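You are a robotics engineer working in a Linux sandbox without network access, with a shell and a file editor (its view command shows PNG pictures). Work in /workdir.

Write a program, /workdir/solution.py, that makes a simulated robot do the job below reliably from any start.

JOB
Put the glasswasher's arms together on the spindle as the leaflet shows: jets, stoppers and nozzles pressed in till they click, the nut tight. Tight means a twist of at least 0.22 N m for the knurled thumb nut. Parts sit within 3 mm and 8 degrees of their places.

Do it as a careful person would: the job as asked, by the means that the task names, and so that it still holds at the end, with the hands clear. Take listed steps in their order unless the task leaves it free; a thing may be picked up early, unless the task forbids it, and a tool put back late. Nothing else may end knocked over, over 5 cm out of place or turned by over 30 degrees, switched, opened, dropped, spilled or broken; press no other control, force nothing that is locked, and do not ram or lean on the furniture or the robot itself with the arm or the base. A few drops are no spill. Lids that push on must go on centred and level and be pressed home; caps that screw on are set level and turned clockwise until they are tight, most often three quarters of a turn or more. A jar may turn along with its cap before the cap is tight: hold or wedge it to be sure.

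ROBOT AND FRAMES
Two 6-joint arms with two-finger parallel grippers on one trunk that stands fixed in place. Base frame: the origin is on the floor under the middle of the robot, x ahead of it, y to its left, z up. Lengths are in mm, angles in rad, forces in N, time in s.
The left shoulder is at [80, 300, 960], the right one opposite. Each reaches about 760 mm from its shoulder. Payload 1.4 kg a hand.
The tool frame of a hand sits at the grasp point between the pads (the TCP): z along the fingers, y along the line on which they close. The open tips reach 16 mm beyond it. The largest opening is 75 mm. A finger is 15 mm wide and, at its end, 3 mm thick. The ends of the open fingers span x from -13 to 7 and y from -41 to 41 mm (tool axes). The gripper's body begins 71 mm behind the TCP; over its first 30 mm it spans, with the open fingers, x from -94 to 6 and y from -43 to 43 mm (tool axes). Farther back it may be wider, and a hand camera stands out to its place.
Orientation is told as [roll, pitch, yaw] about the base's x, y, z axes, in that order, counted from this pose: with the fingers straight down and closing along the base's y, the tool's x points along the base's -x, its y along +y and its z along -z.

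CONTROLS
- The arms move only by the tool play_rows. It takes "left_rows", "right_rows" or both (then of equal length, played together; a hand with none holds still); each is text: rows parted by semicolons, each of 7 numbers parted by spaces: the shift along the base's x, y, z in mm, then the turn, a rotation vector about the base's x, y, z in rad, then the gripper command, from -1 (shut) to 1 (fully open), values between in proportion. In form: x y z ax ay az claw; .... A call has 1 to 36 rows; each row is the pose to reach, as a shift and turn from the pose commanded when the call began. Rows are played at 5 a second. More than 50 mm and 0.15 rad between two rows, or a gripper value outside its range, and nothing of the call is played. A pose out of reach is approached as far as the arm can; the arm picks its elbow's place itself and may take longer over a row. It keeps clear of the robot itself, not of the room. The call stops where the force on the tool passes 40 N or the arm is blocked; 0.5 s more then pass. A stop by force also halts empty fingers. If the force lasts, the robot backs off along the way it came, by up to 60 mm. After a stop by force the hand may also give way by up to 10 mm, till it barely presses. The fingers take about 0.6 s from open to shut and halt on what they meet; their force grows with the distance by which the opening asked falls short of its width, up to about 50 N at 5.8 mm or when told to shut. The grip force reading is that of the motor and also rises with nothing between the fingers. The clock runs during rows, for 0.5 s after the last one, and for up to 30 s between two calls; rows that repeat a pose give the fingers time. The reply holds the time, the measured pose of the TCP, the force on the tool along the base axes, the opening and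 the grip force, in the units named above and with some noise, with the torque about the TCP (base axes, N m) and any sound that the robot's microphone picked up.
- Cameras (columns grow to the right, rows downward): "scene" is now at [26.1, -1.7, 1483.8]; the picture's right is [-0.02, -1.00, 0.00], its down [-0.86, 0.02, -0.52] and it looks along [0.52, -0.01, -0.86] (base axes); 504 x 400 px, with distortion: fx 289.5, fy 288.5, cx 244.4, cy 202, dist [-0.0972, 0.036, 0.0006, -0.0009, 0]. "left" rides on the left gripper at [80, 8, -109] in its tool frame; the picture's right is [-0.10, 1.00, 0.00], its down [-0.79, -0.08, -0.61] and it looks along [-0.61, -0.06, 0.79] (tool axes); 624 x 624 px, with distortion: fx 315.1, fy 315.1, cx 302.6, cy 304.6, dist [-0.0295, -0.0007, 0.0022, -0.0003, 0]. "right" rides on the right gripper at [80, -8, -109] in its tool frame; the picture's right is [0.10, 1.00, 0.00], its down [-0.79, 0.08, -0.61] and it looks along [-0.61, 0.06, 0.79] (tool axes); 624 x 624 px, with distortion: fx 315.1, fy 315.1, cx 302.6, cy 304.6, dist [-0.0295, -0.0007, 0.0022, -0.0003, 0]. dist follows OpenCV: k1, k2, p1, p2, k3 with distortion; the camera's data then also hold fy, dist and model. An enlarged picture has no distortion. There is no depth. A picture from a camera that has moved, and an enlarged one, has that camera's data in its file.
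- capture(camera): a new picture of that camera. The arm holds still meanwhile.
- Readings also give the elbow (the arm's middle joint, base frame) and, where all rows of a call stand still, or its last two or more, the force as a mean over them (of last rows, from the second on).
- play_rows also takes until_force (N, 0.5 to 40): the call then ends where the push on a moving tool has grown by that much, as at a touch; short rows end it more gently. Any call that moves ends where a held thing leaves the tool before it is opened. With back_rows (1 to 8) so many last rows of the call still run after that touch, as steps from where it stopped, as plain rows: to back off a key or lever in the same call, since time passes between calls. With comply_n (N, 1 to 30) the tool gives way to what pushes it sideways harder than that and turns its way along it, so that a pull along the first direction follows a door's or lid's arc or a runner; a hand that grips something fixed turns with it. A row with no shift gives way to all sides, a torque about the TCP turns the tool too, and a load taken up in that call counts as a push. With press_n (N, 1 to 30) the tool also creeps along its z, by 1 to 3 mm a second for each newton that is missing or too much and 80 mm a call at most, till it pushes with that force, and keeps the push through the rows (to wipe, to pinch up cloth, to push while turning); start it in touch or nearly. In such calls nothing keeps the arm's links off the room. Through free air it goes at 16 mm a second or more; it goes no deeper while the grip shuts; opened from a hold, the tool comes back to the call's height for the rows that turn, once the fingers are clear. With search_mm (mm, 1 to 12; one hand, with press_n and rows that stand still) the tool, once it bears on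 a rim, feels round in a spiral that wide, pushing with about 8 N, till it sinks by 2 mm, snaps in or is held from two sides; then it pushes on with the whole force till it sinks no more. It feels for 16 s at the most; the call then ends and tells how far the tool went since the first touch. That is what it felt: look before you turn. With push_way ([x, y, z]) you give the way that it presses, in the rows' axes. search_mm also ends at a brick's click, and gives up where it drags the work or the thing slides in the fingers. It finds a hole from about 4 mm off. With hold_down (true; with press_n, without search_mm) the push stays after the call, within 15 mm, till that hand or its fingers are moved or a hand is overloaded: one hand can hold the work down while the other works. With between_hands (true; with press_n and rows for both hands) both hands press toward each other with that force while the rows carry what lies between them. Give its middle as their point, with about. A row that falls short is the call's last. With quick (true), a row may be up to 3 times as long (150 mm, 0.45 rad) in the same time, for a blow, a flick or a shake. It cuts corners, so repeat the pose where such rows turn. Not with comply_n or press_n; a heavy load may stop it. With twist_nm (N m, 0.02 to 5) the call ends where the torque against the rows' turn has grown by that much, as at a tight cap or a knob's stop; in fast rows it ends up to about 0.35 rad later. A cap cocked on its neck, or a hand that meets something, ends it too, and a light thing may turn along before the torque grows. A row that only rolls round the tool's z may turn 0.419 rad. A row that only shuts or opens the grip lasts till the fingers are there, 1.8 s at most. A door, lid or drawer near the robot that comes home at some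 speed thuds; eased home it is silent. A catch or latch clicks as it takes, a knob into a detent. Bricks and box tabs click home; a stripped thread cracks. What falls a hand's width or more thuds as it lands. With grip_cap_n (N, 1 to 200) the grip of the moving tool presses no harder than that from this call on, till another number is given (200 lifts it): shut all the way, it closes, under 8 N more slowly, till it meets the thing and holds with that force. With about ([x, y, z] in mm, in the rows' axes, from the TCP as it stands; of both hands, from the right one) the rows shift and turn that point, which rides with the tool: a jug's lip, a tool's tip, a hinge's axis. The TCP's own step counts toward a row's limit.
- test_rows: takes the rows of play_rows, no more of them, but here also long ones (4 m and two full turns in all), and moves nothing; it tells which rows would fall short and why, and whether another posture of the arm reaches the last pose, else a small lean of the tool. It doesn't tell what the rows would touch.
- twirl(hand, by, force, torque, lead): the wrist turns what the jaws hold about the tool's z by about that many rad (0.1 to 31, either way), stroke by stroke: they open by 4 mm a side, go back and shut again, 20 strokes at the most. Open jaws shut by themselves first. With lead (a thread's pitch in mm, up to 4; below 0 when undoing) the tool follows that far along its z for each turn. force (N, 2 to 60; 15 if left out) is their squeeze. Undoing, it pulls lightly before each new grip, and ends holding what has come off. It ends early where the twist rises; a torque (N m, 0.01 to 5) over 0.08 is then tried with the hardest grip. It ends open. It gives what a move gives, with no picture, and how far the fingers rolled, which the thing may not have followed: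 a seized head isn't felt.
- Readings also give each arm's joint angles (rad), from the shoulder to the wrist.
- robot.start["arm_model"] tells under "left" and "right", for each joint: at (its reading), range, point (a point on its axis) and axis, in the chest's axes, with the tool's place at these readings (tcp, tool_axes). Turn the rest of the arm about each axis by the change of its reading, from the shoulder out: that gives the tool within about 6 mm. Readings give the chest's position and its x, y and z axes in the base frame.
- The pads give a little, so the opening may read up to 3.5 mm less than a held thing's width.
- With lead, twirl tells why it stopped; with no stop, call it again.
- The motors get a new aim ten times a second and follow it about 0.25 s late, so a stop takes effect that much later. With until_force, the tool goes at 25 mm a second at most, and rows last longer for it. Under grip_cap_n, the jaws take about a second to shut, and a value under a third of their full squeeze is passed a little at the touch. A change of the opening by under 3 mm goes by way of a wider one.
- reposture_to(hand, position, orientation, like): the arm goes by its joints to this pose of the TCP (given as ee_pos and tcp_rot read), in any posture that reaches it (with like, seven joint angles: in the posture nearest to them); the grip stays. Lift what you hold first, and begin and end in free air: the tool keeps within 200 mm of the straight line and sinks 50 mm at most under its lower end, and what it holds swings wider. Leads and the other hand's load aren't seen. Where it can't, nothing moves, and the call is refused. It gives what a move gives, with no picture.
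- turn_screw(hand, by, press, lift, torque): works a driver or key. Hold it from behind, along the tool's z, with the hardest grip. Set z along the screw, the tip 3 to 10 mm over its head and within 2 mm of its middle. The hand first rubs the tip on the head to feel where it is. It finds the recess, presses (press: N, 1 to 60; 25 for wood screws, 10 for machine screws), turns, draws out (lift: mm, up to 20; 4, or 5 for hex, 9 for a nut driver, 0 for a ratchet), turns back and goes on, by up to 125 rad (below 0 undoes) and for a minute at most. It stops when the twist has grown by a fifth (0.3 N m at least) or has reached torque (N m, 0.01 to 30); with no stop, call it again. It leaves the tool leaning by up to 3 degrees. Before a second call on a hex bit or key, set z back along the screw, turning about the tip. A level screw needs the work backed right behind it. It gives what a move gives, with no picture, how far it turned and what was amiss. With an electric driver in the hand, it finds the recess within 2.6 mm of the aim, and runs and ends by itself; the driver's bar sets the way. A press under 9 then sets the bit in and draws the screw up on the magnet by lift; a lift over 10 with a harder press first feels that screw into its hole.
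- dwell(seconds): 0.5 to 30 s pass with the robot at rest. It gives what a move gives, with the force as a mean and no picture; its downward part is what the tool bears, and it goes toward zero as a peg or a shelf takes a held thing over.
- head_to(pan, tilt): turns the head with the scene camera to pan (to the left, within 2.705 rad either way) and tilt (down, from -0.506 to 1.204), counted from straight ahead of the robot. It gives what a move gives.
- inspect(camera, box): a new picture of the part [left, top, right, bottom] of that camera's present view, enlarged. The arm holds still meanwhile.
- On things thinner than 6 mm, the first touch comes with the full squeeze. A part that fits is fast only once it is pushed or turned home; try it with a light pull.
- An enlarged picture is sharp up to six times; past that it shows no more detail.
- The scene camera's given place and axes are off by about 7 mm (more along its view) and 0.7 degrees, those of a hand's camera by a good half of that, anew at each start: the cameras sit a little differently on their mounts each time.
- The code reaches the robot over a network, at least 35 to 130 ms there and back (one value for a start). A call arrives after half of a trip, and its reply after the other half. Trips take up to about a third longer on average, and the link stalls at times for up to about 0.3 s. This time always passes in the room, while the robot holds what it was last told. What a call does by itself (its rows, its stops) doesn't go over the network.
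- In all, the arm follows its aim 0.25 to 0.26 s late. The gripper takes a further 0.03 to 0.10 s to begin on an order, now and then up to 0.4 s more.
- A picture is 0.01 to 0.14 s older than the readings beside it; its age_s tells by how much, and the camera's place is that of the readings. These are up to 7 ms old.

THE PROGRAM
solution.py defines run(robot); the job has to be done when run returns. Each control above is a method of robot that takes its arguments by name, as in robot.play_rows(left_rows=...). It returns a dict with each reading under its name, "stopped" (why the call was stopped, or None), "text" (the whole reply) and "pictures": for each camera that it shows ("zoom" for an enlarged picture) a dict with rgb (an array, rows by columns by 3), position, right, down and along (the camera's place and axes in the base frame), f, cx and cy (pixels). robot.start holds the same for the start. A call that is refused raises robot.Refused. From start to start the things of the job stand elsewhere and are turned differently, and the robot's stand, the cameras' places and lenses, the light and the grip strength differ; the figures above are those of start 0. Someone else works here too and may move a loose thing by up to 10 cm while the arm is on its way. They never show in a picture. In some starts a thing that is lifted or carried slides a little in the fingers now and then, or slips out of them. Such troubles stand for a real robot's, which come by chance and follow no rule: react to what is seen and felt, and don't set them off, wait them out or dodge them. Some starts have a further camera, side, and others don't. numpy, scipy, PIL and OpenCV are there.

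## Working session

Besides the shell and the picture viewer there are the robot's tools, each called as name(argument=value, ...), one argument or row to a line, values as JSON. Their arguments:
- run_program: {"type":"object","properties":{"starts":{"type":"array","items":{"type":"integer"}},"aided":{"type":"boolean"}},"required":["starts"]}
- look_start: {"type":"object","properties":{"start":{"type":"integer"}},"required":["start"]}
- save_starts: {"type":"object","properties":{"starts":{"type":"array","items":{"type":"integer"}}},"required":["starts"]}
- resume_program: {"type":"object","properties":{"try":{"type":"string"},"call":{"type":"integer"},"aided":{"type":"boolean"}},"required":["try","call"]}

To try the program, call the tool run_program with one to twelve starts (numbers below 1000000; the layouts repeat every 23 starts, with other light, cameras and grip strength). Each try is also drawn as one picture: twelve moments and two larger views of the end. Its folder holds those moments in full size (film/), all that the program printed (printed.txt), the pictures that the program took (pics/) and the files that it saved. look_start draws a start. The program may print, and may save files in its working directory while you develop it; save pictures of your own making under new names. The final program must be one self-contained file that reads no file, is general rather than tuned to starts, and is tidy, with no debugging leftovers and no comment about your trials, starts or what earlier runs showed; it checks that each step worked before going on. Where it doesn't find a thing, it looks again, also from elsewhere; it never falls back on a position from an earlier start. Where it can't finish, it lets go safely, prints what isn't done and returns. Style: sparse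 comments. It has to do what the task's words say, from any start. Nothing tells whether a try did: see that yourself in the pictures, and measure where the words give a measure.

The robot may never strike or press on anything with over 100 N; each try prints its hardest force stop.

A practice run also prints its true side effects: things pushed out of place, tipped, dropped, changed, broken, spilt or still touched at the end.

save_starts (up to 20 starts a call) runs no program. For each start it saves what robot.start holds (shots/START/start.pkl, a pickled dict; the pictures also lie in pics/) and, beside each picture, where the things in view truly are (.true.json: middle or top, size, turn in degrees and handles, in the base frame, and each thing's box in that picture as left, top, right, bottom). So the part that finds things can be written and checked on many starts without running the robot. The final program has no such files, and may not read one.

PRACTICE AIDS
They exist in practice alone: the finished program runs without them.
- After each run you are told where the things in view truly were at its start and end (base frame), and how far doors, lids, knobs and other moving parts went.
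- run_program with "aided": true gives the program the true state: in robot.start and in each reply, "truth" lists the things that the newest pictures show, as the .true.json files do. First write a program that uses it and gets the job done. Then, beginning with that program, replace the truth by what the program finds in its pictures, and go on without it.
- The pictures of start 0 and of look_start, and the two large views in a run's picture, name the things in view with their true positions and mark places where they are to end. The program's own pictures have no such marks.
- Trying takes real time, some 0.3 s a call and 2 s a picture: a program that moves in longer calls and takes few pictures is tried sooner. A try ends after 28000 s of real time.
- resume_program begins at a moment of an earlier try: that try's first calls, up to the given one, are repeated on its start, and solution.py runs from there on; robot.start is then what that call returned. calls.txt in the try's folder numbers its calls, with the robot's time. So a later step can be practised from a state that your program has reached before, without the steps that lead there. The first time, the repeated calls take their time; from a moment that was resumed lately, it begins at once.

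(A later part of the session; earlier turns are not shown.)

```bash
cd /workdir && cat src/n_job.py
```

```text
class Seat:
    """A place in the assembly. A plug's host is the arm that it goes into."""

    def __init__(self, kind, pose, host=STAND):
        self.kind, self.pose, self.host = kind, pose, host
        self.thing, self.clicked, self.done = None, False, False
        rise = SPINDLE_TOP + 19 - pose[2, 3] + TABLE if host is STAND else 30.
        poses = [pose] if kind.round else [pose, pose @ level((0, 0, 0), np.pi)]
        self.goal = Insertion(kind, poses, rise, 30. * (host is STAND and kind is not NUT))

    def receive(self, thing, pose):
        self.thing, self.clicked, thing.fitted, thing.pose = thing, False, True, pose


def leaflet_steps(stand):
    """The seats of each step, in the leaflet's order."""
    def stacked(kind, height, yaw=0):
        return [Seat(kind, stand @ level(height * UP, yaw * DEG))]

    def plugs(kind, arm, first):
        return [Seat(kind, arm[0].pose @ level((x, 0, z - kind.stem)), arm[0].kind)
                for x, z in arm[0].kind.sockets[first:first + kind.count]]

    wash, rinse = stacked(WASH, 31.5, 90), stacked(RINSE, 83.5)
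    return [stacked(BUSH, 19.5), wash, plugs(BLUE, wash, 0) + plugs(YELLOW, wash, 4), plugs(STOPPER, wash, 6),
            stacked(SLEEVE, 53.5), rinse, stacked(BUSH, 101.5), stacked(NUT, 113.5), plugs(NOZZLE, rinse, 0)]


class Fitting(Handling):
    """Threads rings and arms on the spindle, presses plugs in and screws the nut down."""

    PITCH = 1.5
    THREAD_START = 9.5  # how far over its seat the nut meets the thread
    PLUG_LEAD = 1.2  # a held plug lies that much farther from the camera than it looks
    TRIALS = [(0, 0), (0, 0), (-1.2, 0), (1.2, 0), (0, 1), (0, -1), (-2.4, 0), (2.4, 0)]  # aims: forth and aside

    def aim(self, hand, host, solids, point):
        """Looks at the held thing and a point of its host together.

        Tells how far off this camera sees that point, and whether the thing has moved in the fingers.
        """
        kind = hand.held.kind
        top = apply(hand.pose @ hand.hold, kind.height * UP)
        picture = hand.zoom((point + top) / 2, norm(top - point) / 2 + 12 if kind.round else 70)
        slid = self.measure_hold(hand, picture)
        seen, share = close_fit(self.sight(picture, host, point), solids, host.pose, vec(1, 1, .7, .002, .002, .004),
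                                apply(inverse(host.pose), point), 4. if host.kind is STAND else 1.5)
        shift = apply(seen @ inverse(host.pose), point) - point
        note("aim", share, shift)  #dev
        show("aim", picture, (solids, seen), (kind.solids, picture.tool @ hand.hold), text=f"{share:.2f}")  #dev
        return shift * (share > .3), slid

    def twist(self, hand, pose, angle, force):
        """Turns the held thing from a pose about the upright, bearing down, as far as there is room; tells that angle."""
        others, path, turned = self.scene.without(hand.held), [], 0.
        for part in np.linspace(0, angle, int(abs(angle) / .15) + 2)[1:]:
            tool = moved(pose, rotation=part * UP) @ inverse(hand.hold)
            q = hand.chain.reach(tool, 0.)
            if q is None or hand.clearance(others, tool, hand.opening, q) < .5:
                break
            path, turned = path + [q], part
        if path:
            hand.follow(path, 45., free=False, push=force)
        note("  twist", turned / DEG, hand.foot - pose[:3, 3], "F", hand.force)  #dev
        return turned

    def entries(self, hand, seat):
        """Gets the held thing's foot past the mouth of its seat, and anew if asked again.

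        Yields the seat's pose as the hand finds it, and the height of letting go.
        """
        kind, host = seat.kind, self.scene.of(seat.host)[0]
        pose, drop = self.carry(hand, seat.goal)
        if kind.stem:
            ring = copy(min(host.kind.solids, key=lambda solid: norm(apply(host.pose, solid.centre) - pose[:3, 3])))
            ring.colour = ""
            mouth, solids = kind.stem, [ring]
        else:
            mouth, solids = apply(host.pose, SPINDLE_TOP * UP)[2] - pose[2, 3], STAND.solids[3:5]
        point, shift = pose[:3, 3] + mouth * UP, np.zeros(3)
        ahead = unit(np.cross(hand.pose[:3, 1], UP))
        for forth, aside in self.TRIALS:
            self.poise(hand, moved(pose, shift), mouth)
            shift, slid = self.aim(hand, host, solids, point)
            if slid:
                continue
            trial = forth * ahead + aside * np.cross(UP, ahead)
            shift += trial - self.PLUG_LEAD * ahead if kind.stem else 2 * trial
            truth(self, hand, seat, shift)  #dev
            target = point + shift + .4 * hand.inward(point)  # the wrist yields outward at a touch
            sunk, turned = moved(pose, target - point + (mouth - 5) * UP), 0.
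            hand.line_up(hand.spot, target - UP, .8 if kind.stem or kind is NUT else 1.2)
            hand.swing_by(hand.spot, target[2] - 6 - hand.foot[2], free=False)
            note("  swung", forth, aside, hand.foot - point - shift, "F", hand.force)  #dev
            for means in ("nudge", "push", "twist", None):
                if hand.clicked or target[2] - hand.foot[2] > (2 if kind.stem and not means else 3.5):
                    note("  entered", kind.name, hand.side, hand.pose, forth, aside, means, hand.foot - point - shift)  #dev
                    yield moved(pose, shift, turned * UP), drop
                    break
                if means == "twist" and kind.round:
                    turned = self.twist(hand, sunk, -30 * DEG, 3.)
                elif means:
                    hand.push(sunk @ inverse(hand.hold), (5 if means == "nudge" else 14) / hand.give())
                    note("  pushed", means, hand.foot - point - shift, "F", hand.force)  #dev
            self.aim(hand, host, solids, point)  #dev
            hand.relax()
            hand.rise(max(target[2] + 7 - hand.foot[2], 5))
        raise Trouble("it does not go in")

    def thread_on(self, hand, seat):
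        """Lowers a ring or an arm's hub down the spindle."""
        thing = hand.held
        pose, drop = next(self.entries(hand, seat))
        if hand.foot[2] > pose[2, 3] + drop + 25:
            self.lower(hand, pose, drop + 15, 10., free=False)
        for swivel in vec(-1, 1, -2, 2, 0) * (10 if seat.kind.round else 1.5) * DEG:
            if self.lower(hand, pose, drop - 2, free=False) < 4.5:
                break
            if not swivel:
                raise Trouble("it does not go down")
            if not self.measure_hold(hand):
                self.twist(hand, moved(pose, (hand.foot[2] - pose[2, 3] - 3) * UP), swivel, 2.)
        self.let_go(hand, seat.goal.play, seat.goal.rise - drop - 8, not drop)
        seat.receive(thing, seat.pose)

    def push_till_click(self, hand, tool):
        for force in (5, 9, 14):
            if not hand.clicked:
                hand.push(tool, force)
                note("  push", force, hand.foot - apply(tool, hand.spot), hand.force)  #dev

    def plug_in(self, hand, seat):
        thing = hand.held
        for pose, _ in self.entries(hand, seat):
            self.push_till_click(hand, pose @ inverse(hand.hold))
            if hand.clicked or hand.foot[2] < pose[2, 3] + .5:
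                break
        hand.relax()
        place = np.r_[hand.foot[:2], seat.pose[2, 3]]
        self.let_go(hand, seat.goal.play, seat.goal.rise)
        seat.receive(thing, level(place))
        seat.clicked = hand.clicked

    def protrusion(self, hand, seat):
        """How far a close-up shows a plug above its seat, measured against its arm; None if it shows too little."""
        kind, host, point = seat.kind, self.scene.of(seat.host)[0], apply(seat.pose, seat.kind.stem * UP)
        picture = hand.zoom(point, 34)
        seen, arm_share = close_fit(self.sight(picture, host, point), host.kind.solids, host.pose,
                                    vec(1, 1, .7, .002, .002, .004), apply(inverse(host.pose), point))
        home, view = seen @ inverse(host.pose) @ seat.pose, self.sight(picture, seat.thing, point)
        fits = [fit_pose([view], kind.solids, moved(home, height * UP), vec(.2, .2, 1, .01, .01, .001), (1.5, .8, .6),
                         kind.centre) for height in (0, 2)]
        pose, share, _ = max(fits, key=lambda fit: fit[1])
        note("protrusion", kind.name, arm_share, share, gap(pose, home)[:3], "clicked", seat.clicked)  #dev
        show("proud", picture, (host.kind.solids, seen), (kind.solids, pose), text=f"{gap(pose, home)[2]:.2f}")  #dev
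        truth(self, hand, seat)  #dev
        return gap(pose, home)[2] if min(arm_share, share) > .4 else None

    def press_on(self, seat):
        """Presses on a plug's top with the shut fingertips."""
        hand, tool, tip = self.planner().press(seat.thing)
        note("press on", hand.side, tool)  #dev
        self.push_till_click(hand, moved(self.touch(seat.thing, hand, tool, tip), -1.5 * UP))
        hand.relax()
        hand.rise(25)
        seat.clicked = hand.clicked if hand.clicks else seat.clicked

    def secure(self, seat):
        """Presses on a plug until it has clicked and does not stand proud. A silent one must look home after two presses."""
        for presses in range(4):
            height = self.protrusion(self.active, seat)
            if (presses or height is None or height < 1.4) if seat.clicked else (presses > 1 and height is not None and height < 1):
                seat.thing.pose, seat.done = seat.pose, True
                return
            if presses < 3:
                self.press_on(seat)
        seat.thing.fitted, seat.thing = False, None
        raise Trouble("it does not click")

    def start_nut(self, hand, seat):
        thing = hand.held
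        pose, _ = next(self.entries(hand, seat))
        pose = moved(pose, self.THREAD_START * UP)
        hand.push(pose @ inverse(hand.hold), 3.)
        turned = self.twist(hand, pose, -60 * DEG, 3.)
        hand.weight = 0.
        hand.relax()
        self.let_go(hand, 8, 0)
        seat.receive(thing, moved(seat.pose, (self.THREAD_START + turned / 2 / np.pi * self.PITCH) * UP))

    def nut_tool(self, foot, heading, lean):
        axes = tool_axes(heading, lean)
        return frame(axes, foot + 14 * UP - axes @ pad_point(lean, 8))

    def plan_strokes(self, seat):
        """The hand, lean, and first and last heading of the longest clockwise stroke, and a heading to come down at."""
        others, best = self.scene.without(seat.thing), (0,)
        for hand, lean in product(self.hands, vec(0, 12, 22, 30, 36, 42) * DEG):
            run = []
            for heading in np.arange(200, -201, -5) * DEG:
                tools = [self.nut_tool(seat.pose[:3, 3] + height * UP, heading, lean) for height in (0, self.THREAD_START, 35)]
                low, high, above = (hand.chain.reach(tool, .06) for tool in tools)
                if low is None or high is None or high[2] < .62 or hand.clearance(others, tools[0], 56, low) < 3:
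                    run = []
                    continue
                run = (run if run and np.abs(low - run[-1][1]).max() < .3 else [])[-34:] + [(heading, low, above)]
                inlets = [(q[2], inlet) for inlet, _, q in run if q is not None]
                merit = len(run) + 2 * (hand is self.active) - lean
                if inlets and merit > best[0]:
                    best = merit, hand, lean, run[0][0], heading, max(inlets)[1]
        if best[0] < 5:
            raise Trouble("no room to turn the nut")
        return best[1:]

    def circle_nut(self, hand, foot, lean, start, end):
        """Takes the open fingers round the nut from one heading to another."""
        headings = np.linspace(start, end, int(abs(end - start) / .2) + 2)[1:]
        hand.follow([hand.line(*[self.nut_tool(foot, heading, lean)] * 2)[-1] for heading in headings])

    def stroke(self, hand, axis, span, careful):
        """Turns the gripped nut clockwise; tells by how much, and whether its twist has risen to tight."""
        start, turned, torques = hand.pose, 0., []
        for end in -np.linspace(0, span, int(span / (12 * DEG)) + 2 if careful else 2)[1:]:
            tools = [level(axis + angle / 2 / np.pi * self.PITCH * UP, angle) @ level(-axis) @ start
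                     for angle in np.linspace(turned, end, int((turned - end) / .14) + 2)[1:]]
            path = [q for q in (hand.chain.reach(tool, -.03) for tool in tools) if q is not None]
            if not path or hand.follow(path, 45., free=False, push=2.):
                break
            turned = end
            torques.append(hand.torque[2])
            note("  stroke", end / DEG, "T", hand.torque, "F", hand.force, hand.opening)  #dev
            if torques[-1] > .48:
                return -turned, True
        return -turned, False

    def tighten(self, seat):
        nut, base = seat.thing, seat.pose[:3, 3]
        hand, lean, first, last, inlet = self.plan_strokes(seat)
        note("strokes", hand.side, lean / DEG, first / DEG, last / DEG, inlet / DEG)  #dev
        if hand is not self.active or hand.opening < 2 * NUT.radius + 8 or norm(hand.pose[:3, 3] - nut.middle) > 20:
            self.active.rise(30)
        self.take_turn(hand)
        hand.set_opening(56)
        height, pinch, hand.width, total = nut.pose[2, 3] - base[2], pad_point(lean, 8), 2 * NUT.radius, 0.
        hand.travel(self.scene.without(nut) if norm(hand.pose[:3, 3] - nut.middle) < 20 else self.scene,
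                    self.nut_tool(base + 35 * UP, inlet, lean))
        hand.settle_at(self.nut_tool(base + height * UP, inlet, lean), pinch, 2.5)
        heading = inlet
        while total < 14 * 2 * np.pi:
            self.circle_nut(hand, base + height * UP, lean, heading, first)
            hand.settle_at(self.nut_tool(base + height * UP, first, lean), pinch, 2.5)
            nut.pose = moved(seat.pose, height * UP)
            if self.measure(hand, nut, nut.middle) is False:
                raise Missing(nut)
            height = np.clip(height + .4 * (nut.pose[2, 3] - base[2] - height), 0, self.THREAD_START + 3)
            hand.set_opening(0)
            if not hand.width - 4.5 < hand.opening < hand.width + 2:
                raise Trouble("the nut is not between the fingers")
            turned, tight = self.stroke(hand, base, first - last, height < 3.4 + (first - last) / 2 / np.pi * self.PITCH)
            height, total = max(height - turned / 2 / np.pi * self.PITCH, 0), total + max(turned, .5)
            note("stroke done", turned / DEG, "height", height, "turns", total / 2 / np.pi, tight)  #dev
            hand.relax()
            hand.set_opening(56)
            heading = first - turned
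            if tight and height < 3:
                nut.pose, seat.done = seat.pose, True
                self.circle_nut(hand, base + height * UP, lean, heading, inlet)
                return hand.rise(30)
        raise Trouble("the nut does not get tight")


class Job(Fitting):
    def __init__(self, robot):
        super().__init__(robot)
        self.steps, self.deadlocks = [], 0

    @property
    def seats(self):
        return [seat for step in self.steps for seat in step]

    @property
    def due(self):
        """The number of the first step that is not done."""
        return next((k for k, step in enumerate(self.steps) if not all(seat.done for seat in step)), None)

    def future(self, last=None):
        """The scene with the seats filled, up to those of a step or all."""
        seats = [seat for step in self.steps[:last] for seat in step if not seat.thing]
        return self.scene.plus(*[Thing(seat.kind, seat.pose) for seat in seats])

    def shift(self, thing, goal=None, bold=False):
        """Moves a thing to where it is in nobody's way and can go on to its goal; tells whether there was a way."""
        plan = self.planner(bold).relay(thing, goal, self.spots, self.future())
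        note("relay", thing, plan and plan[2].poses[0], plan and plan[0])  #dev
        if plan:
            self.set_down(self.pick(plan[1]), plan[2])
        return bool(plan)

    def dislodge(self, thing, goal=None):
        """Gets a part out of a tight spot with a crooked grip, or else by dragging it; tells whether there was a way."""
        return self.shift(thing, goal, bold=True) or self.drag(thing)

    def rearrange(self, things, goal):
        """Makes a move possible that is not: by a stopover, by towing, or by clearing its way."""
        for thing in sorted(things, key=lambda thing: not thing.upright):
            if self.shift(thing, goal):
                return
            if not thing.kind.round and (plan := self.planner().tow(thing, goal)):
                return self.tow(*plan)
        if any(self.shift(other) for other in self.planner().blockers(things, goal)[:4]):
            return
        if not any(self.dislodge(thing, goal) for thing in things):
            self.deadlocks += 1
            if self.deadlocks > 4:
                raise Hopeless(f"{things[0].kind.name}: no way to get at it")
            raise Missing(things[self.deadlocks % len(things)])

    def clear_way(self, arm, number):
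        """Moves one part that this arm would cover or strike; tells whether there was one."""
        later = next((k for k, step in enumerate(self.steps) if k > number and not step[0].kind.round), None)
        future = self.future(later).without(*self.scene.loose(arm.kind))
        ghost = Thing(arm.kind, arm.pose)
        for thing in self.scene.without(*self.scene.of(arm.kind)).loose():
            points = apply(thing.pose, thing.kind.skin)
            nearness = ghost.distance(np.c_[points[:, :2], np.full(len(points), ghost.middle[2])], 150.).min()
            if nearness > 140:
                continue
            trapped = ghost.distance(points).min() < 4 or Planner(self.hands, future).move([thing], None) is None
            if trapped and (self.shift(thing) or self.dislodge(thing)):
                return True
        return False

    def finish(self, seat):
        """Sees to a thing that is at its seat but not yet known to be home."""
        thing = seat.thing
        if seat.kind is NUT:
            return self.tighten(seat)
        if seat.kind.stem:
            if norm(self.active.pose[:3, 3] - thing.middle) > 70:
                self.look_at(thing)
            return self.secure(seat)
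        if not self.shows_there(thing, 3):
            raise Missing(thing)
        thing.pose, seat.done = seat.pose, True

    def advance(self, number):
        """Does the next thing that a step needs."""
        seats = [seat for seat in self.steps[number] if not seat.done]
        for seat in seats:
            if seat.thing:
                return self.finish(seat)
        if not any(self.scene.loose(seat.kind) for seat in seats):
            self.search(lambda: any(self.scene.loose(seat.kind) for seat in seats))
        seats = [seat for seat in seats if self.scene.loose(seat.kind)]
        if not seats:
            raise Hopeless("a part is not to be found")
        if not seats[0].kind.round and self.clear_way(seats[0], number):
            return
        planner = self.planner()
        for seat in seats:
            if plan := planner.move(self.scene.loose(seat.kind), seat.goal):
                note("== fit", seat.kind.name, seat.pose[:3, 3], plan[0])  #dev
                hand = self.pick(plan[1])
                if seat.kind.stem:
                    self.plug_in(hand, seat)
                elif seat.kind is NUT:
                    self.start_nut(hand, seat)
                else:
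                    self.thread_on(hand, seat)
                return self.shunned.clear()
        self.rearrange(self.scene.loose(seats[0].kind), seats[0].goal)

    def withdraw(self):
        """Takes the hand up out of the work, opening it first if it is empty."""
        hand = self.active
        hand.relax()
        if not hand.held and hand.opening < hand.width + 6:
            hand.set_opening(hand.width + 7)
        threaded = norm((hand.foot - self.stand.middle)[:2]) < 25
        height = TABLE + SPINDLE_TOP + 25 if threaded else self.scene.ground(hand.foot[None])[0] + 60
        hand.rise(max(height - hand.foot[2], 20 * (hand.foot[2] < TABLE + SPINDLE_TOP)))

    def recover(self, trouble):
        note("!! recover", type(trouble).__name__, *trouble.args)  #dev
        if not isinstance(trouble, Missing):
            self.withdraw()
            return self.put_away(self.active) if self.active.held else None
        thing = trouble.args[0]
        place = thing.middle
        self.scene.things = self.scene.without(thing).things
        for seat in self.seats:
            seat.thing = None if seat.thing is thing else seat.thing
        self.withdraw()
        for seat in self.steps[self.due]:
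            if seat.kind is thing.kind and not seat.thing and norm((seat.pose[:3, 3] - place)[:2]) < 12:
                for height in (0, self.THREAD_START, self.THREAD_START / 2) if seat.kind is NUT else (0,):
                    probe = Thing(seat.kind, moved(seat.pose, height * UP))
                    probe.fitted = True
                    if self.shows_there(probe, 5):
                        self.scene.things.append(probe)
                        return seat.receive(probe, probe.pose)
        self.search(lambda: thing.kind not in self.lacking(), np.r_[place[:2], TABLE + 10])

    def heed_pops(self):
        """If a plug was heard to pop out that had not just snapped in, all plugs are to be checked again."""
        if any(min(accumulate(hand.clicks), default=0) < 0 for hand in self.hands):
            note("!! stray pop")  #dev
            for seat in self.seats:
                seat.clicked, seat.done = False, seat.done and not seat.kind.stem
        for hand in self.hands:
            hand.clicks = []

    def assemble(self):
        if not self.steps:
            self.survey()
            stand = self.stand
            stand.pose = level(np.r_[apply(stand.pose, 40 * UP)[:2], TABLE], yaw_of(stand.pose))
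            self.steps = leaflet_steps(stand.pose)
        tries, trouble = [16 + 5 * len(step) for step in self.steps], None
        while self.due is not None:
            tries[self.due] -= 1
            if tries[self.due] < 0:
                raise Hopeless(f"{self.steps[self.due][0].kind.name}: too many tries")
            try:
                keep("step", self)  #dev
                if trouble:
                    self.recover(trouble)
                else:
                    self.advance(self.due)
                trouble = None
            except Trouble as error:
                note("!! trouble", repr(error), traceback.format_exc().splitlines()[-4].strip())  #dev
                trouble = error
            self.heed_pops()

    def stand_back(self):
        """Puts down what is still held and takes both hands out of the way."""
        for _ in range(3):
            try:
                if self.active.held:
                    self.withdraw()
                    self.put_away(self.active)
                for hand in (self.active, *self.hands):
                    self.park(hand)
                return
            except Trouble:
                if not self.active.held:
                    self.active.set_opening(75)
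                self.active.rise(60)


def run(robot):
    job = Job(robot)
    try:
        job.assemble()
    except (Hopeless, Trouble) as reason:
        print("Stopped:", reason)
    job.stand_back()
    left = [seat.kind.name for seat in job.seats if not seat.done]
    print("Not fitted: " + (", ".join(left) or "any part") if left or not job.steps else "All parts are fitted and the nut is tight.")
```

```bash
cd /workdir && cat src/m_handling.py src/l_watch.py
```

```text
class Handling(Watch):
    """Picks things up and puts them down."""

    def __init__(self, robot):
        super().__init__(robot)
        self.shunned = []  # poses of the tool at grasps that have come to nothing
        self.alarms = []  # where a close-up has missed a part; if it is found there again, it is just hard to see
        self.origin = None  # where the held thing was taken from

    def planner(self, bold=False):
        return Planner(self.hands, self.scene, self.shunned, bold)

    def close_up(self, hand, kind, point):
        return hand.zoom(point, kind.radius + 14 if kind.round else 70)

    def sight(self, picture, thing, point):
        """A close-up of a point of a thing, with all that may hide it there."""
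        held = [(hand.held.kind.solids, hand.pose @ hand.hold) for hand in self.hands if hand.held not in (None, thing)]
        picture = copy(picture)
        picture.blocked = covered(picture, held, int(picture.f / 220))
        ray, radius = np.linspace(picture.eye, point, 60), 35 if thing.kind.round else 100
        near = [other for other in self.scene.without(thing, self.active.held).things
                if other.distance(ray, radius + 1).min() < radius]
        return picture, [(gripper(picture.opening)[:-2], picture.tool)] + [(o.kind.solids, o.pose) for o in near]

    def measure(self, hand, thing, point):
        """Looks closely at a thing; tells whether it is still about where it was, or None if it is hidden."""
        kind = thing.kind
        view = self.sight(self.close_up(hand, kind, point), thing, point)
        if len(outline(view[0], kind.solids, thing.pose, view[1])[0]) < 35:
            note("measure", thing, "hidden")  #dev
            show("hidden", view[0], (kind.solids, thing.pose))  #dev
            return None
        pose, share = close_fit(view, kind.solids, thing.pose, slack(kind, thing.pose, 1.2), kind.centre)
        guesses = [(thing.pose, slack(kind, thing.pose, 5) * (1, 1, 1, 1, 1, 2))]
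        if kind.stem:
            guesses.insert(0, (flipped(kind, thing.pose), slack(kind, flipped(kind, thing.pose), 1.2)))
        for start, spread in guesses:
            if share < (.7 if kind.round else .55) and not thing.fitted:
                other = close_fit(view, kind.solids, start, spread, kind.centre)
                note("  other", share, other[1])  #dev
                if other[1] > max(share + .1, .55):
                    pose, share = other
        there = share > .55 or share > .3 and (filling([view], kind, pose) > .4 if kind.round else share > .4)
        note("measure", thing, share, gap(pose, thing.pose)[:3], gap(pose, thing.pose)[3:] / DEG, there)  #dev
        show("measure", view[0], (kind.solids, pose), text=f"{share:.2f}")  #dev
        if there:
            thing.pose = pose
        return bool(there)

    def measure_hold(self, hand, picture=None):
        """Finds how the held thing sits in the fingers; tells whether it has slid or swivelled."""
        thing, kind = hand.held, hand.held.kind
        picture = picture or self.close_up(hand, kind, apply(hand.pose, hand.pinch))
        tool, pinch = picture.tool, apply(inverse(hand.hold), hand.pinch)
        expected, view = tool @ hand.hold, self.sight(picture, thing, apply(tool, hand.pinch))
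        across = unit(np.cross(tool[:3, 1], UP))
        axes = np.kron(np.eye(2), np.c_[across, tool[:3, 1], np.cross(across, tool[:3, 1])])
        pose, share = close_fit(view, kind.solids, expected, axes * vec(.8, .4, 1.6, .02, .08, .02), pinch, 2.)
        if share < .62:
            spread = axes * vec(2, .4, 3, .2 if kind.round else .03, .15, .08)
            wider = close_fit(view, kind.solids, expected, spread, pinch, 2.)
            note("  wider", share, wider[1])  #dev
            if wider[1] > share + .08:
                pose, share = wider
        change = gap(pose @ frame(position=pinch), expected @ frame(position=pinch))
        note("hold", kind.name, share, change[:3], change[3:] / DEG)  #dev
        show("hold", picture, (kind.solids, pose), text=f"{share:.2f}")  #dev
        if share < .3:
            return False
        hand.take(thing, inverse(tool) @ pose, hand.pinch, hand.width)
        return norm(change[:3]) > 3 or norm(change[3:]) > 4 * DEG

    def look_at(self, thing, skip=0):
        """Takes a hand to where its camera has a clear view of a thing; further such places differ in heading."""
        others, options, headings = self.scene.without(thing), [], []
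        for hand, heading, lean, back in product(self.hands, HEADINGS, vec(0, 20, 35) * DEG, (0, 50)):
            tool = frame(tool_axes(heading, lean), thing.middle + turn(heading * UP) @ [-back, 0, 60])
            if (awkward := posture_cost(hand, tool)) is not None:
                options.append((awkward + (hand is not self.active) + back / 200, hand, heading, tool))
        for _, hand, heading, tool in sorted(options, key=lambda option: option[0]):
            q = hand.chain.reach(tool)
            if (q is None or any(abs(wrap(heading - other)) < .6 for other in headings)
                    or hand.clearance(self.scene, tool, 75, q) < 8 or hidden(hand, others, tool, thing.middle)):
                continue
            headings.append(heading)
            if len(headings) > skip:
                self.take_turn(hand)
                if hand.opening < 70 and hand.chain.reach(moved(tool, 40 * UP)) is not None:
                    hand.travel(self.scene, moved(tool, 40 * UP))
                hand.set_opening(75)
                hand.travel(self.scene, tool)
                return hand
        return None

    def shows_there(self, thing, within):
        """Whether a look from here, or else from two other sides, shows a thing that near its pose."""
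        pose = thing.pose
        for skip in (None, 0, 1):
            hand = self.active if skip is None else self.look_at(thing, skip)
            if hand and self.measure(hand, thing, thing.middle) and norm(gap(thing.pose, pose)[:3]) < within:
                return True
            thing.pose = pose
        return False

    def grip(self, grasp):
        hand, thing = grasp.hand, grasp.thing
        note("grip", hand.side, thing, grasp.tool, "open", grasp.opening, "lift", grasp.lift)  #dev
        self.take_turn(hand)
        hand.set_opening(grasp.opening)
        hand.travel(self.scene, moved(grasp.tool, grasp.lift))
        thing.pose, hand.width, site = grasp.pose, grasp.width, apply(grasp.tool, grasp.pinch)
        self.shunned.append(grasp.tool)
        if self.measure(hand, thing, site) is False and all(norm(thing.middle - place) > 4 for place in self.alarms):
            self.alarms.append(thing.middle)
            raise Missing(thing)
        change = thing.pose @ inverse(grasp.pose)
        shift, swivel = apply(change, site) - site, turn_of(change[:3, :3])
        if norm(shift) > 5 or norm(swivel) > 15 * DEG:
            raise Trouble("it lies otherwise")
        tool = level(site + shift, swivel[2]) @ level(-site) @ grasp.tool
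        for share in (.55, .2, 0):
            hand.nudge(moved(tool, share * grasp.lift), grasp.pinch, 8.)
            note("  stage", share, apply(hand.pose, grasp.pinch) - apply(moved(tool, share * grasp.lift), grasp.pinch))  #dev
        miss = hand.settle_at(tool, grasp.pinch, 1.3)
        note("  at grasp", miss, gap(hand.pose, tool)[3:] / DEG)  #dev
        self.measure(hand, thing, site)
        if norm(miss) > 3.5 or norm(apply(thing.pose @ inverse(grasp.pose), site) - site - shift) > 4:
            raise Trouble("it is not amid the pads")
        hand.set_opening(0)
        note("  closed", hand.opening, hand.reply[hand.side + "_finger_force"], "width", grasp.width)  #dev
        if not grasp.width - 4.5 < hand.opening < grasp.width + 2:
            raise Missing(thing)
        hand.take(thing, squeezed(thing.kind, inverse(hand.pose) @ thing.pose, grasp.site), grasp.pinch, grasp.width)
        self.origin = Goal(thing.kind, [thing.pose], drop=10.)

    def pick(self, grasp):
        self.grip(grasp)
        hand = grasp.hand
        hand.weight, start = grasp.thing.kind.weight, hand.pose
        hand.follow(hand.line(moved(start, 4 * UP)) + hand.line(moved(start, grasp.lift), moved(start, 4 * UP)), 12.)
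        self.measure_hold(hand)
        return hand

    def carry(self, hand, goal):
        """Brings the held thing over its goal; tells the pose it is to have there and how high it is let go."""
        for _ in range(3):
            plans = (self.planner(bold).put(hand, hand.held, hand.hold, hand.width, goal) for bold in (False, True))
            if (plan := next(filter(None, plans), None)) is None:
                break
            _, tool, drop = plan
            pose = tool @ hand.hold
            note("carry", tool, "drop", drop)  #dev
            hand.travel(self.scene, moved(tool, goal.rise * UP))
            if not self.measure_hold(hand):
                return pose, drop
        raise Trouble("no way to put it down")

    def lower(self, hand, pose, height, step=4., **options):
        """Takes the held thing to a height over a pose; tells how far above that it stays."""
        tool = moved(pose @ inverse(hand.hold), height * UP)
        if hand.follow(hand.line(tool)[:-1] + [hand.near_angles(tool, hand.spot)], step, **options):
            raise Trouble("stopped on the way")
        note("  lower", height, hand.foot - pose[:3, 3], gap(hand.pose @ hand.hold, pose)[3:] / DEG, "F", hand.force)  #dev
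        return hand.foot[2] - pose[2, 3] - height

    def let_go(self, hand, play, rise, rests=True, retreat=0.):
        if rests and hand.weight:
            hand.weight = 0.
            hand.relax()
        hand.release()
        hand.set_opening(hand.width + 2 * play)
        if retreat:
            hand.glide(moved(hand.pose, -retreat * hand.pose[:3, 2]), 6.)
        hand.rise(rise)

    def set_down(self, hand, goal):
        thing = hand.held
        pose, drop = self.carry(hand, goal)
        self.lower(hand, pose, drop + 8, 8.)
        for depth in (1.5, 5):
            if self.lower(hand, pose, drop - depth, free=False) > depth - 1 and not drop:
                break
        self.let_go(hand, goal.play, goal.rise - drop, not drop, goal.retreat)
        thing.pose = goal.poses[0] if thing.kind.round else pose
        if goal.retreat or self.measure(hand, thing, apply(pose @ inverse(hand.hold), hand.pinch)) is False:
            raise Missing(thing)

    def put_away(self, hand):
        """Sets the held thing down on a free spot, or else back where it was."""
        planner, thing = self.planner(), hand.held
        goals = [*islice(planner.stopovers(thing, self.spots), 20), self.origin,
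                 *islice(planner.stopovers(thing, self.spots, "lying"), 30 * thing.kind.round)]
        for goal in goals:
            if planner.put(hand, thing, hand.hold, hand.width, goal):
                return self.set_down(hand, goal)
        self.drop_gently(hand)

    def drop_gently(self, hand):
        """Lets go just over a free spot, however the thing is held."""
        thing, others = hand.held, self.scene.without(hand.held)
        axes = [level((0, 0, 0), yaw) @ frame(hand.pose[:3, :3]) for yaw in sorted(HEADINGS, key=abs)]
        for goal, tool in product(islice(self.planner().stopovers(thing, self.spots), 12), axes):
            points = apply(tool @ hand.hold, thing.kind.skin)
            tool = moved(tool, goal.poses[0][:3, 3] - np.r_[points.mean(0)[:2], points[:, 2].min() - 3])
            tool = moved(tool, max(3 - hand.clearance(Scene([]), tool, hand.width + 14), 0) * UP)
            if (q := hand.chain.reach(tool)) is not None and hand.room_at(others, q) > 1.5:
                hand.travel(self.scene, tool)
                self.let_go(hand, 7, 30, False)
                raise Missing(thing)
        raise Trouble("nowhere to put it down")

    def tow(self, grasp, changes):
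        hand, thing = grasp.hand, grasp.thing
        self.grip(grasp)
        start, before = hand.pose, thing.pose
        hand.follow([hand.line(change @ start, change @ start)[-1] for change in changes], 12., free=False)
        after = hand.pose @ hand.hold
        self.let_go(hand, 7, 40)
        thing.pose = level(np.r_[after[:2, 3], before[2, 3]], yaw_of(after))
        if not self.shows_there(thing, 5):
            raise Missing(thing)

    def poise(self, hand, pose, mouth):
        """Comes down to just over a pose's mouth, along the way in which the shoulder swings."""
        slant = hand.swing(pose[:3, 3] + mouth * UP)[:, 1]
        for height in (14, 7):
            self.lower(hand, moved(pose, height * (slant / slant[2] - UP)), mouth + height, 6.)

    def touch(self, thing, hand, tool, tip):
        """Sets the shut fingertips on a part's top; tells the tool's pose there."""
        self.take_turn(hand)
        hand.set_opening(0)
        hand.travel(self.scene, moved(tool, 20 * UP))
        hand.hold, hand.spot, hand.clicks = frame(position=tip), tip, []
        self.poise(hand, tool @ hand.hold, 0.)
        if self.measure(hand, thing, thing.middle) is False:
            raise Missing(thing)
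        hand.line_up(tip, thing.top, .8)
        hand.swing_by(tip, thing.top[2] - 2 - hand.foot[2], free=False)
        note("  touched", hand.foot - thing.top, hand.force)  #dev
        return moved(tool, thing.top - apply(tool, tip))

    def drag(self, thing):
        """Draws a small part to where it can be gripped, if there is a way, and has it sought anew."""
        if plan := thing.kind.round and self.planner().drag(thing):
            hand, tool, tip, shift = plan
            note("drag", hand.side, thing, tool, shift)  #dev
            tool = self.touch(thing, hand, tool, tip)
            hand.push(tool, 2.5)
            hand.glide(moved(tool, shift), 4., free=False, push=2.5)
            note("  dragged", hand.foot - thing.top, hand.force)  #dev
            hand.relax()
            hand.rise(20)
            raise Missing(thing)


# The left hand's viewpoints (x, y, z, heading and lean in degrees); the right hand's mirror them.
VIEWPOINTS = [(300, 330, 990, 0, -5), (290, 510, 980, 25, 0), (390, 580, 960, 50, 10), (450, 560, 960, -30, 20),
              (500, 480, 950, 10, 22), (520, 330, 960, -5, 20), (470, 400, 920, -75, 30), (380, 300, 930, -100, -10),
              (450, 230, 940, 65, 5), (510, 170, 960, -25, 25), (480, 80, 950, -70, 30), (400, 60, 950, 15, 20),
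              (310, 110, 970, -20, -5)]


class Watch:
    """Both hands, and what their cameras tell of the table."""

    def __init__(self, robot):
        self.hands = [Hand(robot, side) for side in SIDES]
        self.active, self.scene = self.hands[0], Scene()
        self.spots = None  # points of the table among the things

    @property
    def stand(self):
        return self.scene.of(STAND)[0]

    def lacking(self):
        return [kind for kind in FIXTURES + PARTS if len(self.scene.of(kind)) < kind.count]

    def park(self, hand):
        if norm(gap(hand.pose, hand.home)[:3]) > 40:
            hand.travel(self.scene, hand.home)

    def take_turn(self, hand):
        for other in self.hands:
            if other is not hand:
                self.park(other)
        hand.lost |= hand is not self.active  # a stop of the other arm resets this one's command too
        self.active = hand

    def viewpoints(self, shift=(0, 0, 0), swing=0):
        return [(hand, frame(tool_axes(SIDES[hand.side] * (heading + swing) * DEG, lean * DEG),
                             (vec(x, y, z) + shift) * [1, SIDES[hand.side], 1]))
                for hand in self.hands for x, y, z, heading, lean in VIEWPOINTS]

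    def viewpoints_near(self, place, count=7):
        def remoteness(viewpoint):
            camera = viewpoint[0].camera_at(viewpoint[1])
            pixel = camera.project(place)
            seen = camera.local(place)[2] > 50 and camera.shows(pixel, 50)
            return norm(camera.eye - place) + 1e3 * (not seen or sample(covered(camera), pixel[None, None])[0, 0])

        viewpoints = self.viewpoints()
        return [viewpoints[k] for k in sorted(np.argsort([remoteness(viewpoint) for viewpoint in viewpoints])[:count])]

    def photograph(self, viewpoints):
        pictures = []
        for hand, pose in viewpoints:
            try:
                self.take_turn(hand)
                hand.travel(self.scene, pose)
            except Trouble:
                continue
            if hand.opening < 70:
                hand.set_opening(75)
            pictures.append(hand.look())
        return pictures

    def calibrate(self, pictures):
        calibration = Calibration({hand.side: hand.chain for hand in self.hands}, pictures)
        calibration.align_pairs()
        calibration.adjust()
        for hand in self.hands:
            own = [picture for picture in pictures if picture.side == hand.side]
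            share = fit_fingers(hand.chain, own)
            note("fingers", hand.side, len(own), share, gap(hand.chain.grip, np.eye(4)))  #dev
            white = np.median([gripper_grey(picture) for picture in own], 0)
            for picture in own:
                picture.white, picture.tool = white, picture.tool @ hand.chain.grip
            hand.lens = own[0]

    def survey(self):
        pictures = self.photograph(self.viewpoints())
        self.calibrate(pictures)
        find_things(self.scene, Overhead(pictures), FIXTURES + PARTS, 3.)
        if len(self.scene.things) < 8:
            raise Trouble("the things are not to be seen")
        change = levelling(self.scene)
        note("levelling", apply(change, [500, 0, 740]) - [500, 0, 740], turn_of(change[:3, :3]) / DEG)  #dev
        for hand in self.hands:
            hand.chain.rebase(change)
        for picture in pictures:
            picture.pose, picture.tool = change @ picture.pose, change @ picture.tool
        for thing in self.scene.things[1:]:
            thing.pose = change @ thing.pose
            if thing.kind in (STAND, RACK, WASH, RINSE):
                thing.pose = level(np.r_[thing.pose[:2, 3], TABLE], yaw_of(thing.pose))
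        for thing in self.scene.things[1:]:
            thing.pose, share = identify(thing.kind, thing.pose, self.scene.without(thing), pictures)
            note("found", thing, share)  #dev
            if thing.kind.round and share < .55:
                self.scene.things.remove(thing)
        find_things(self.scene, Overhead(pictures), FIXTURES + PARTS)
        keep("survey", pictures)  #dev
        note("second find", *[f"{fmt(t)} {t.share:.2f}" for t in self.scene.things[-3:]], len(self.scene.things))  #dev
        if self.lacking():
            self.search(lambda: not self.lacking(), first=1)
        if not self.scene.of(STAND):
            raise Trouble("the stand is not to be seen")
        outline = np.vstack([apply(thing.pose, thing.kind.solids[0].points) for thing in self.scene.things[1:]])
        planes = ConvexHull(outline[:, :2]).equations
        grid = np.array(list(product(range(300, 640, 15), range(-540, 541, 15), [TABLE])))
        self.spots = grid[(grid[:, :2] @ planes[:, :2].T + planes[:, 2] < 0).all(1)]

    def review(self, pictures):
        """Brings what is known of the loose parts up to date."""
        for thing in self.scene.loose():
            others = self.scene.without(thing)
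            if len(others.views(pictures, thing.middle, thing.kind.radius * .7)) >= 3:
                pose, share = identify(thing.kind, thing.pose, others, pictures)
                if share < .25:
                    note("gone", thing, share)  #dev
                    self.scene.things.remove(thing)
                elif norm(apply(pose, thing.kind.centre) - thing.middle) > 2.5 or pose[:3, 2] @ thing.pose[:3, 2] < .95:
                    note("moved", thing, "to", Thing(thing.kind, pose), share)  #dev
                    thing.pose = pose
        known = len(self.scene.things)  #dev
        find_things(self.scene, Overhead(pictures), FIXTURES + PARTS, 1.5)
        note("review", *[f"{fmt(t)} {t.share:.2f}" for t in self.scene.things[known:]], "lacking", [k.name for k in self.lacking()])  #dev
        keep("review", (self, pictures))  #dev

    def search(self, found, place=None, first=0):
        """Looks round a place, then over the whole table from changing viewpoints, till found() says so."""
        rounds = [self.viewpoints(), self.viewpoints((-15, -45, -10), 25), self.viewpoints((-40, 40, 25), -25)][first:]
        for viewpoints in ([] if place is None else [self.viewpoints_near(place)]) + rounds:
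            self.review(self.photograph(viewpoints))
            if found():
                return
```

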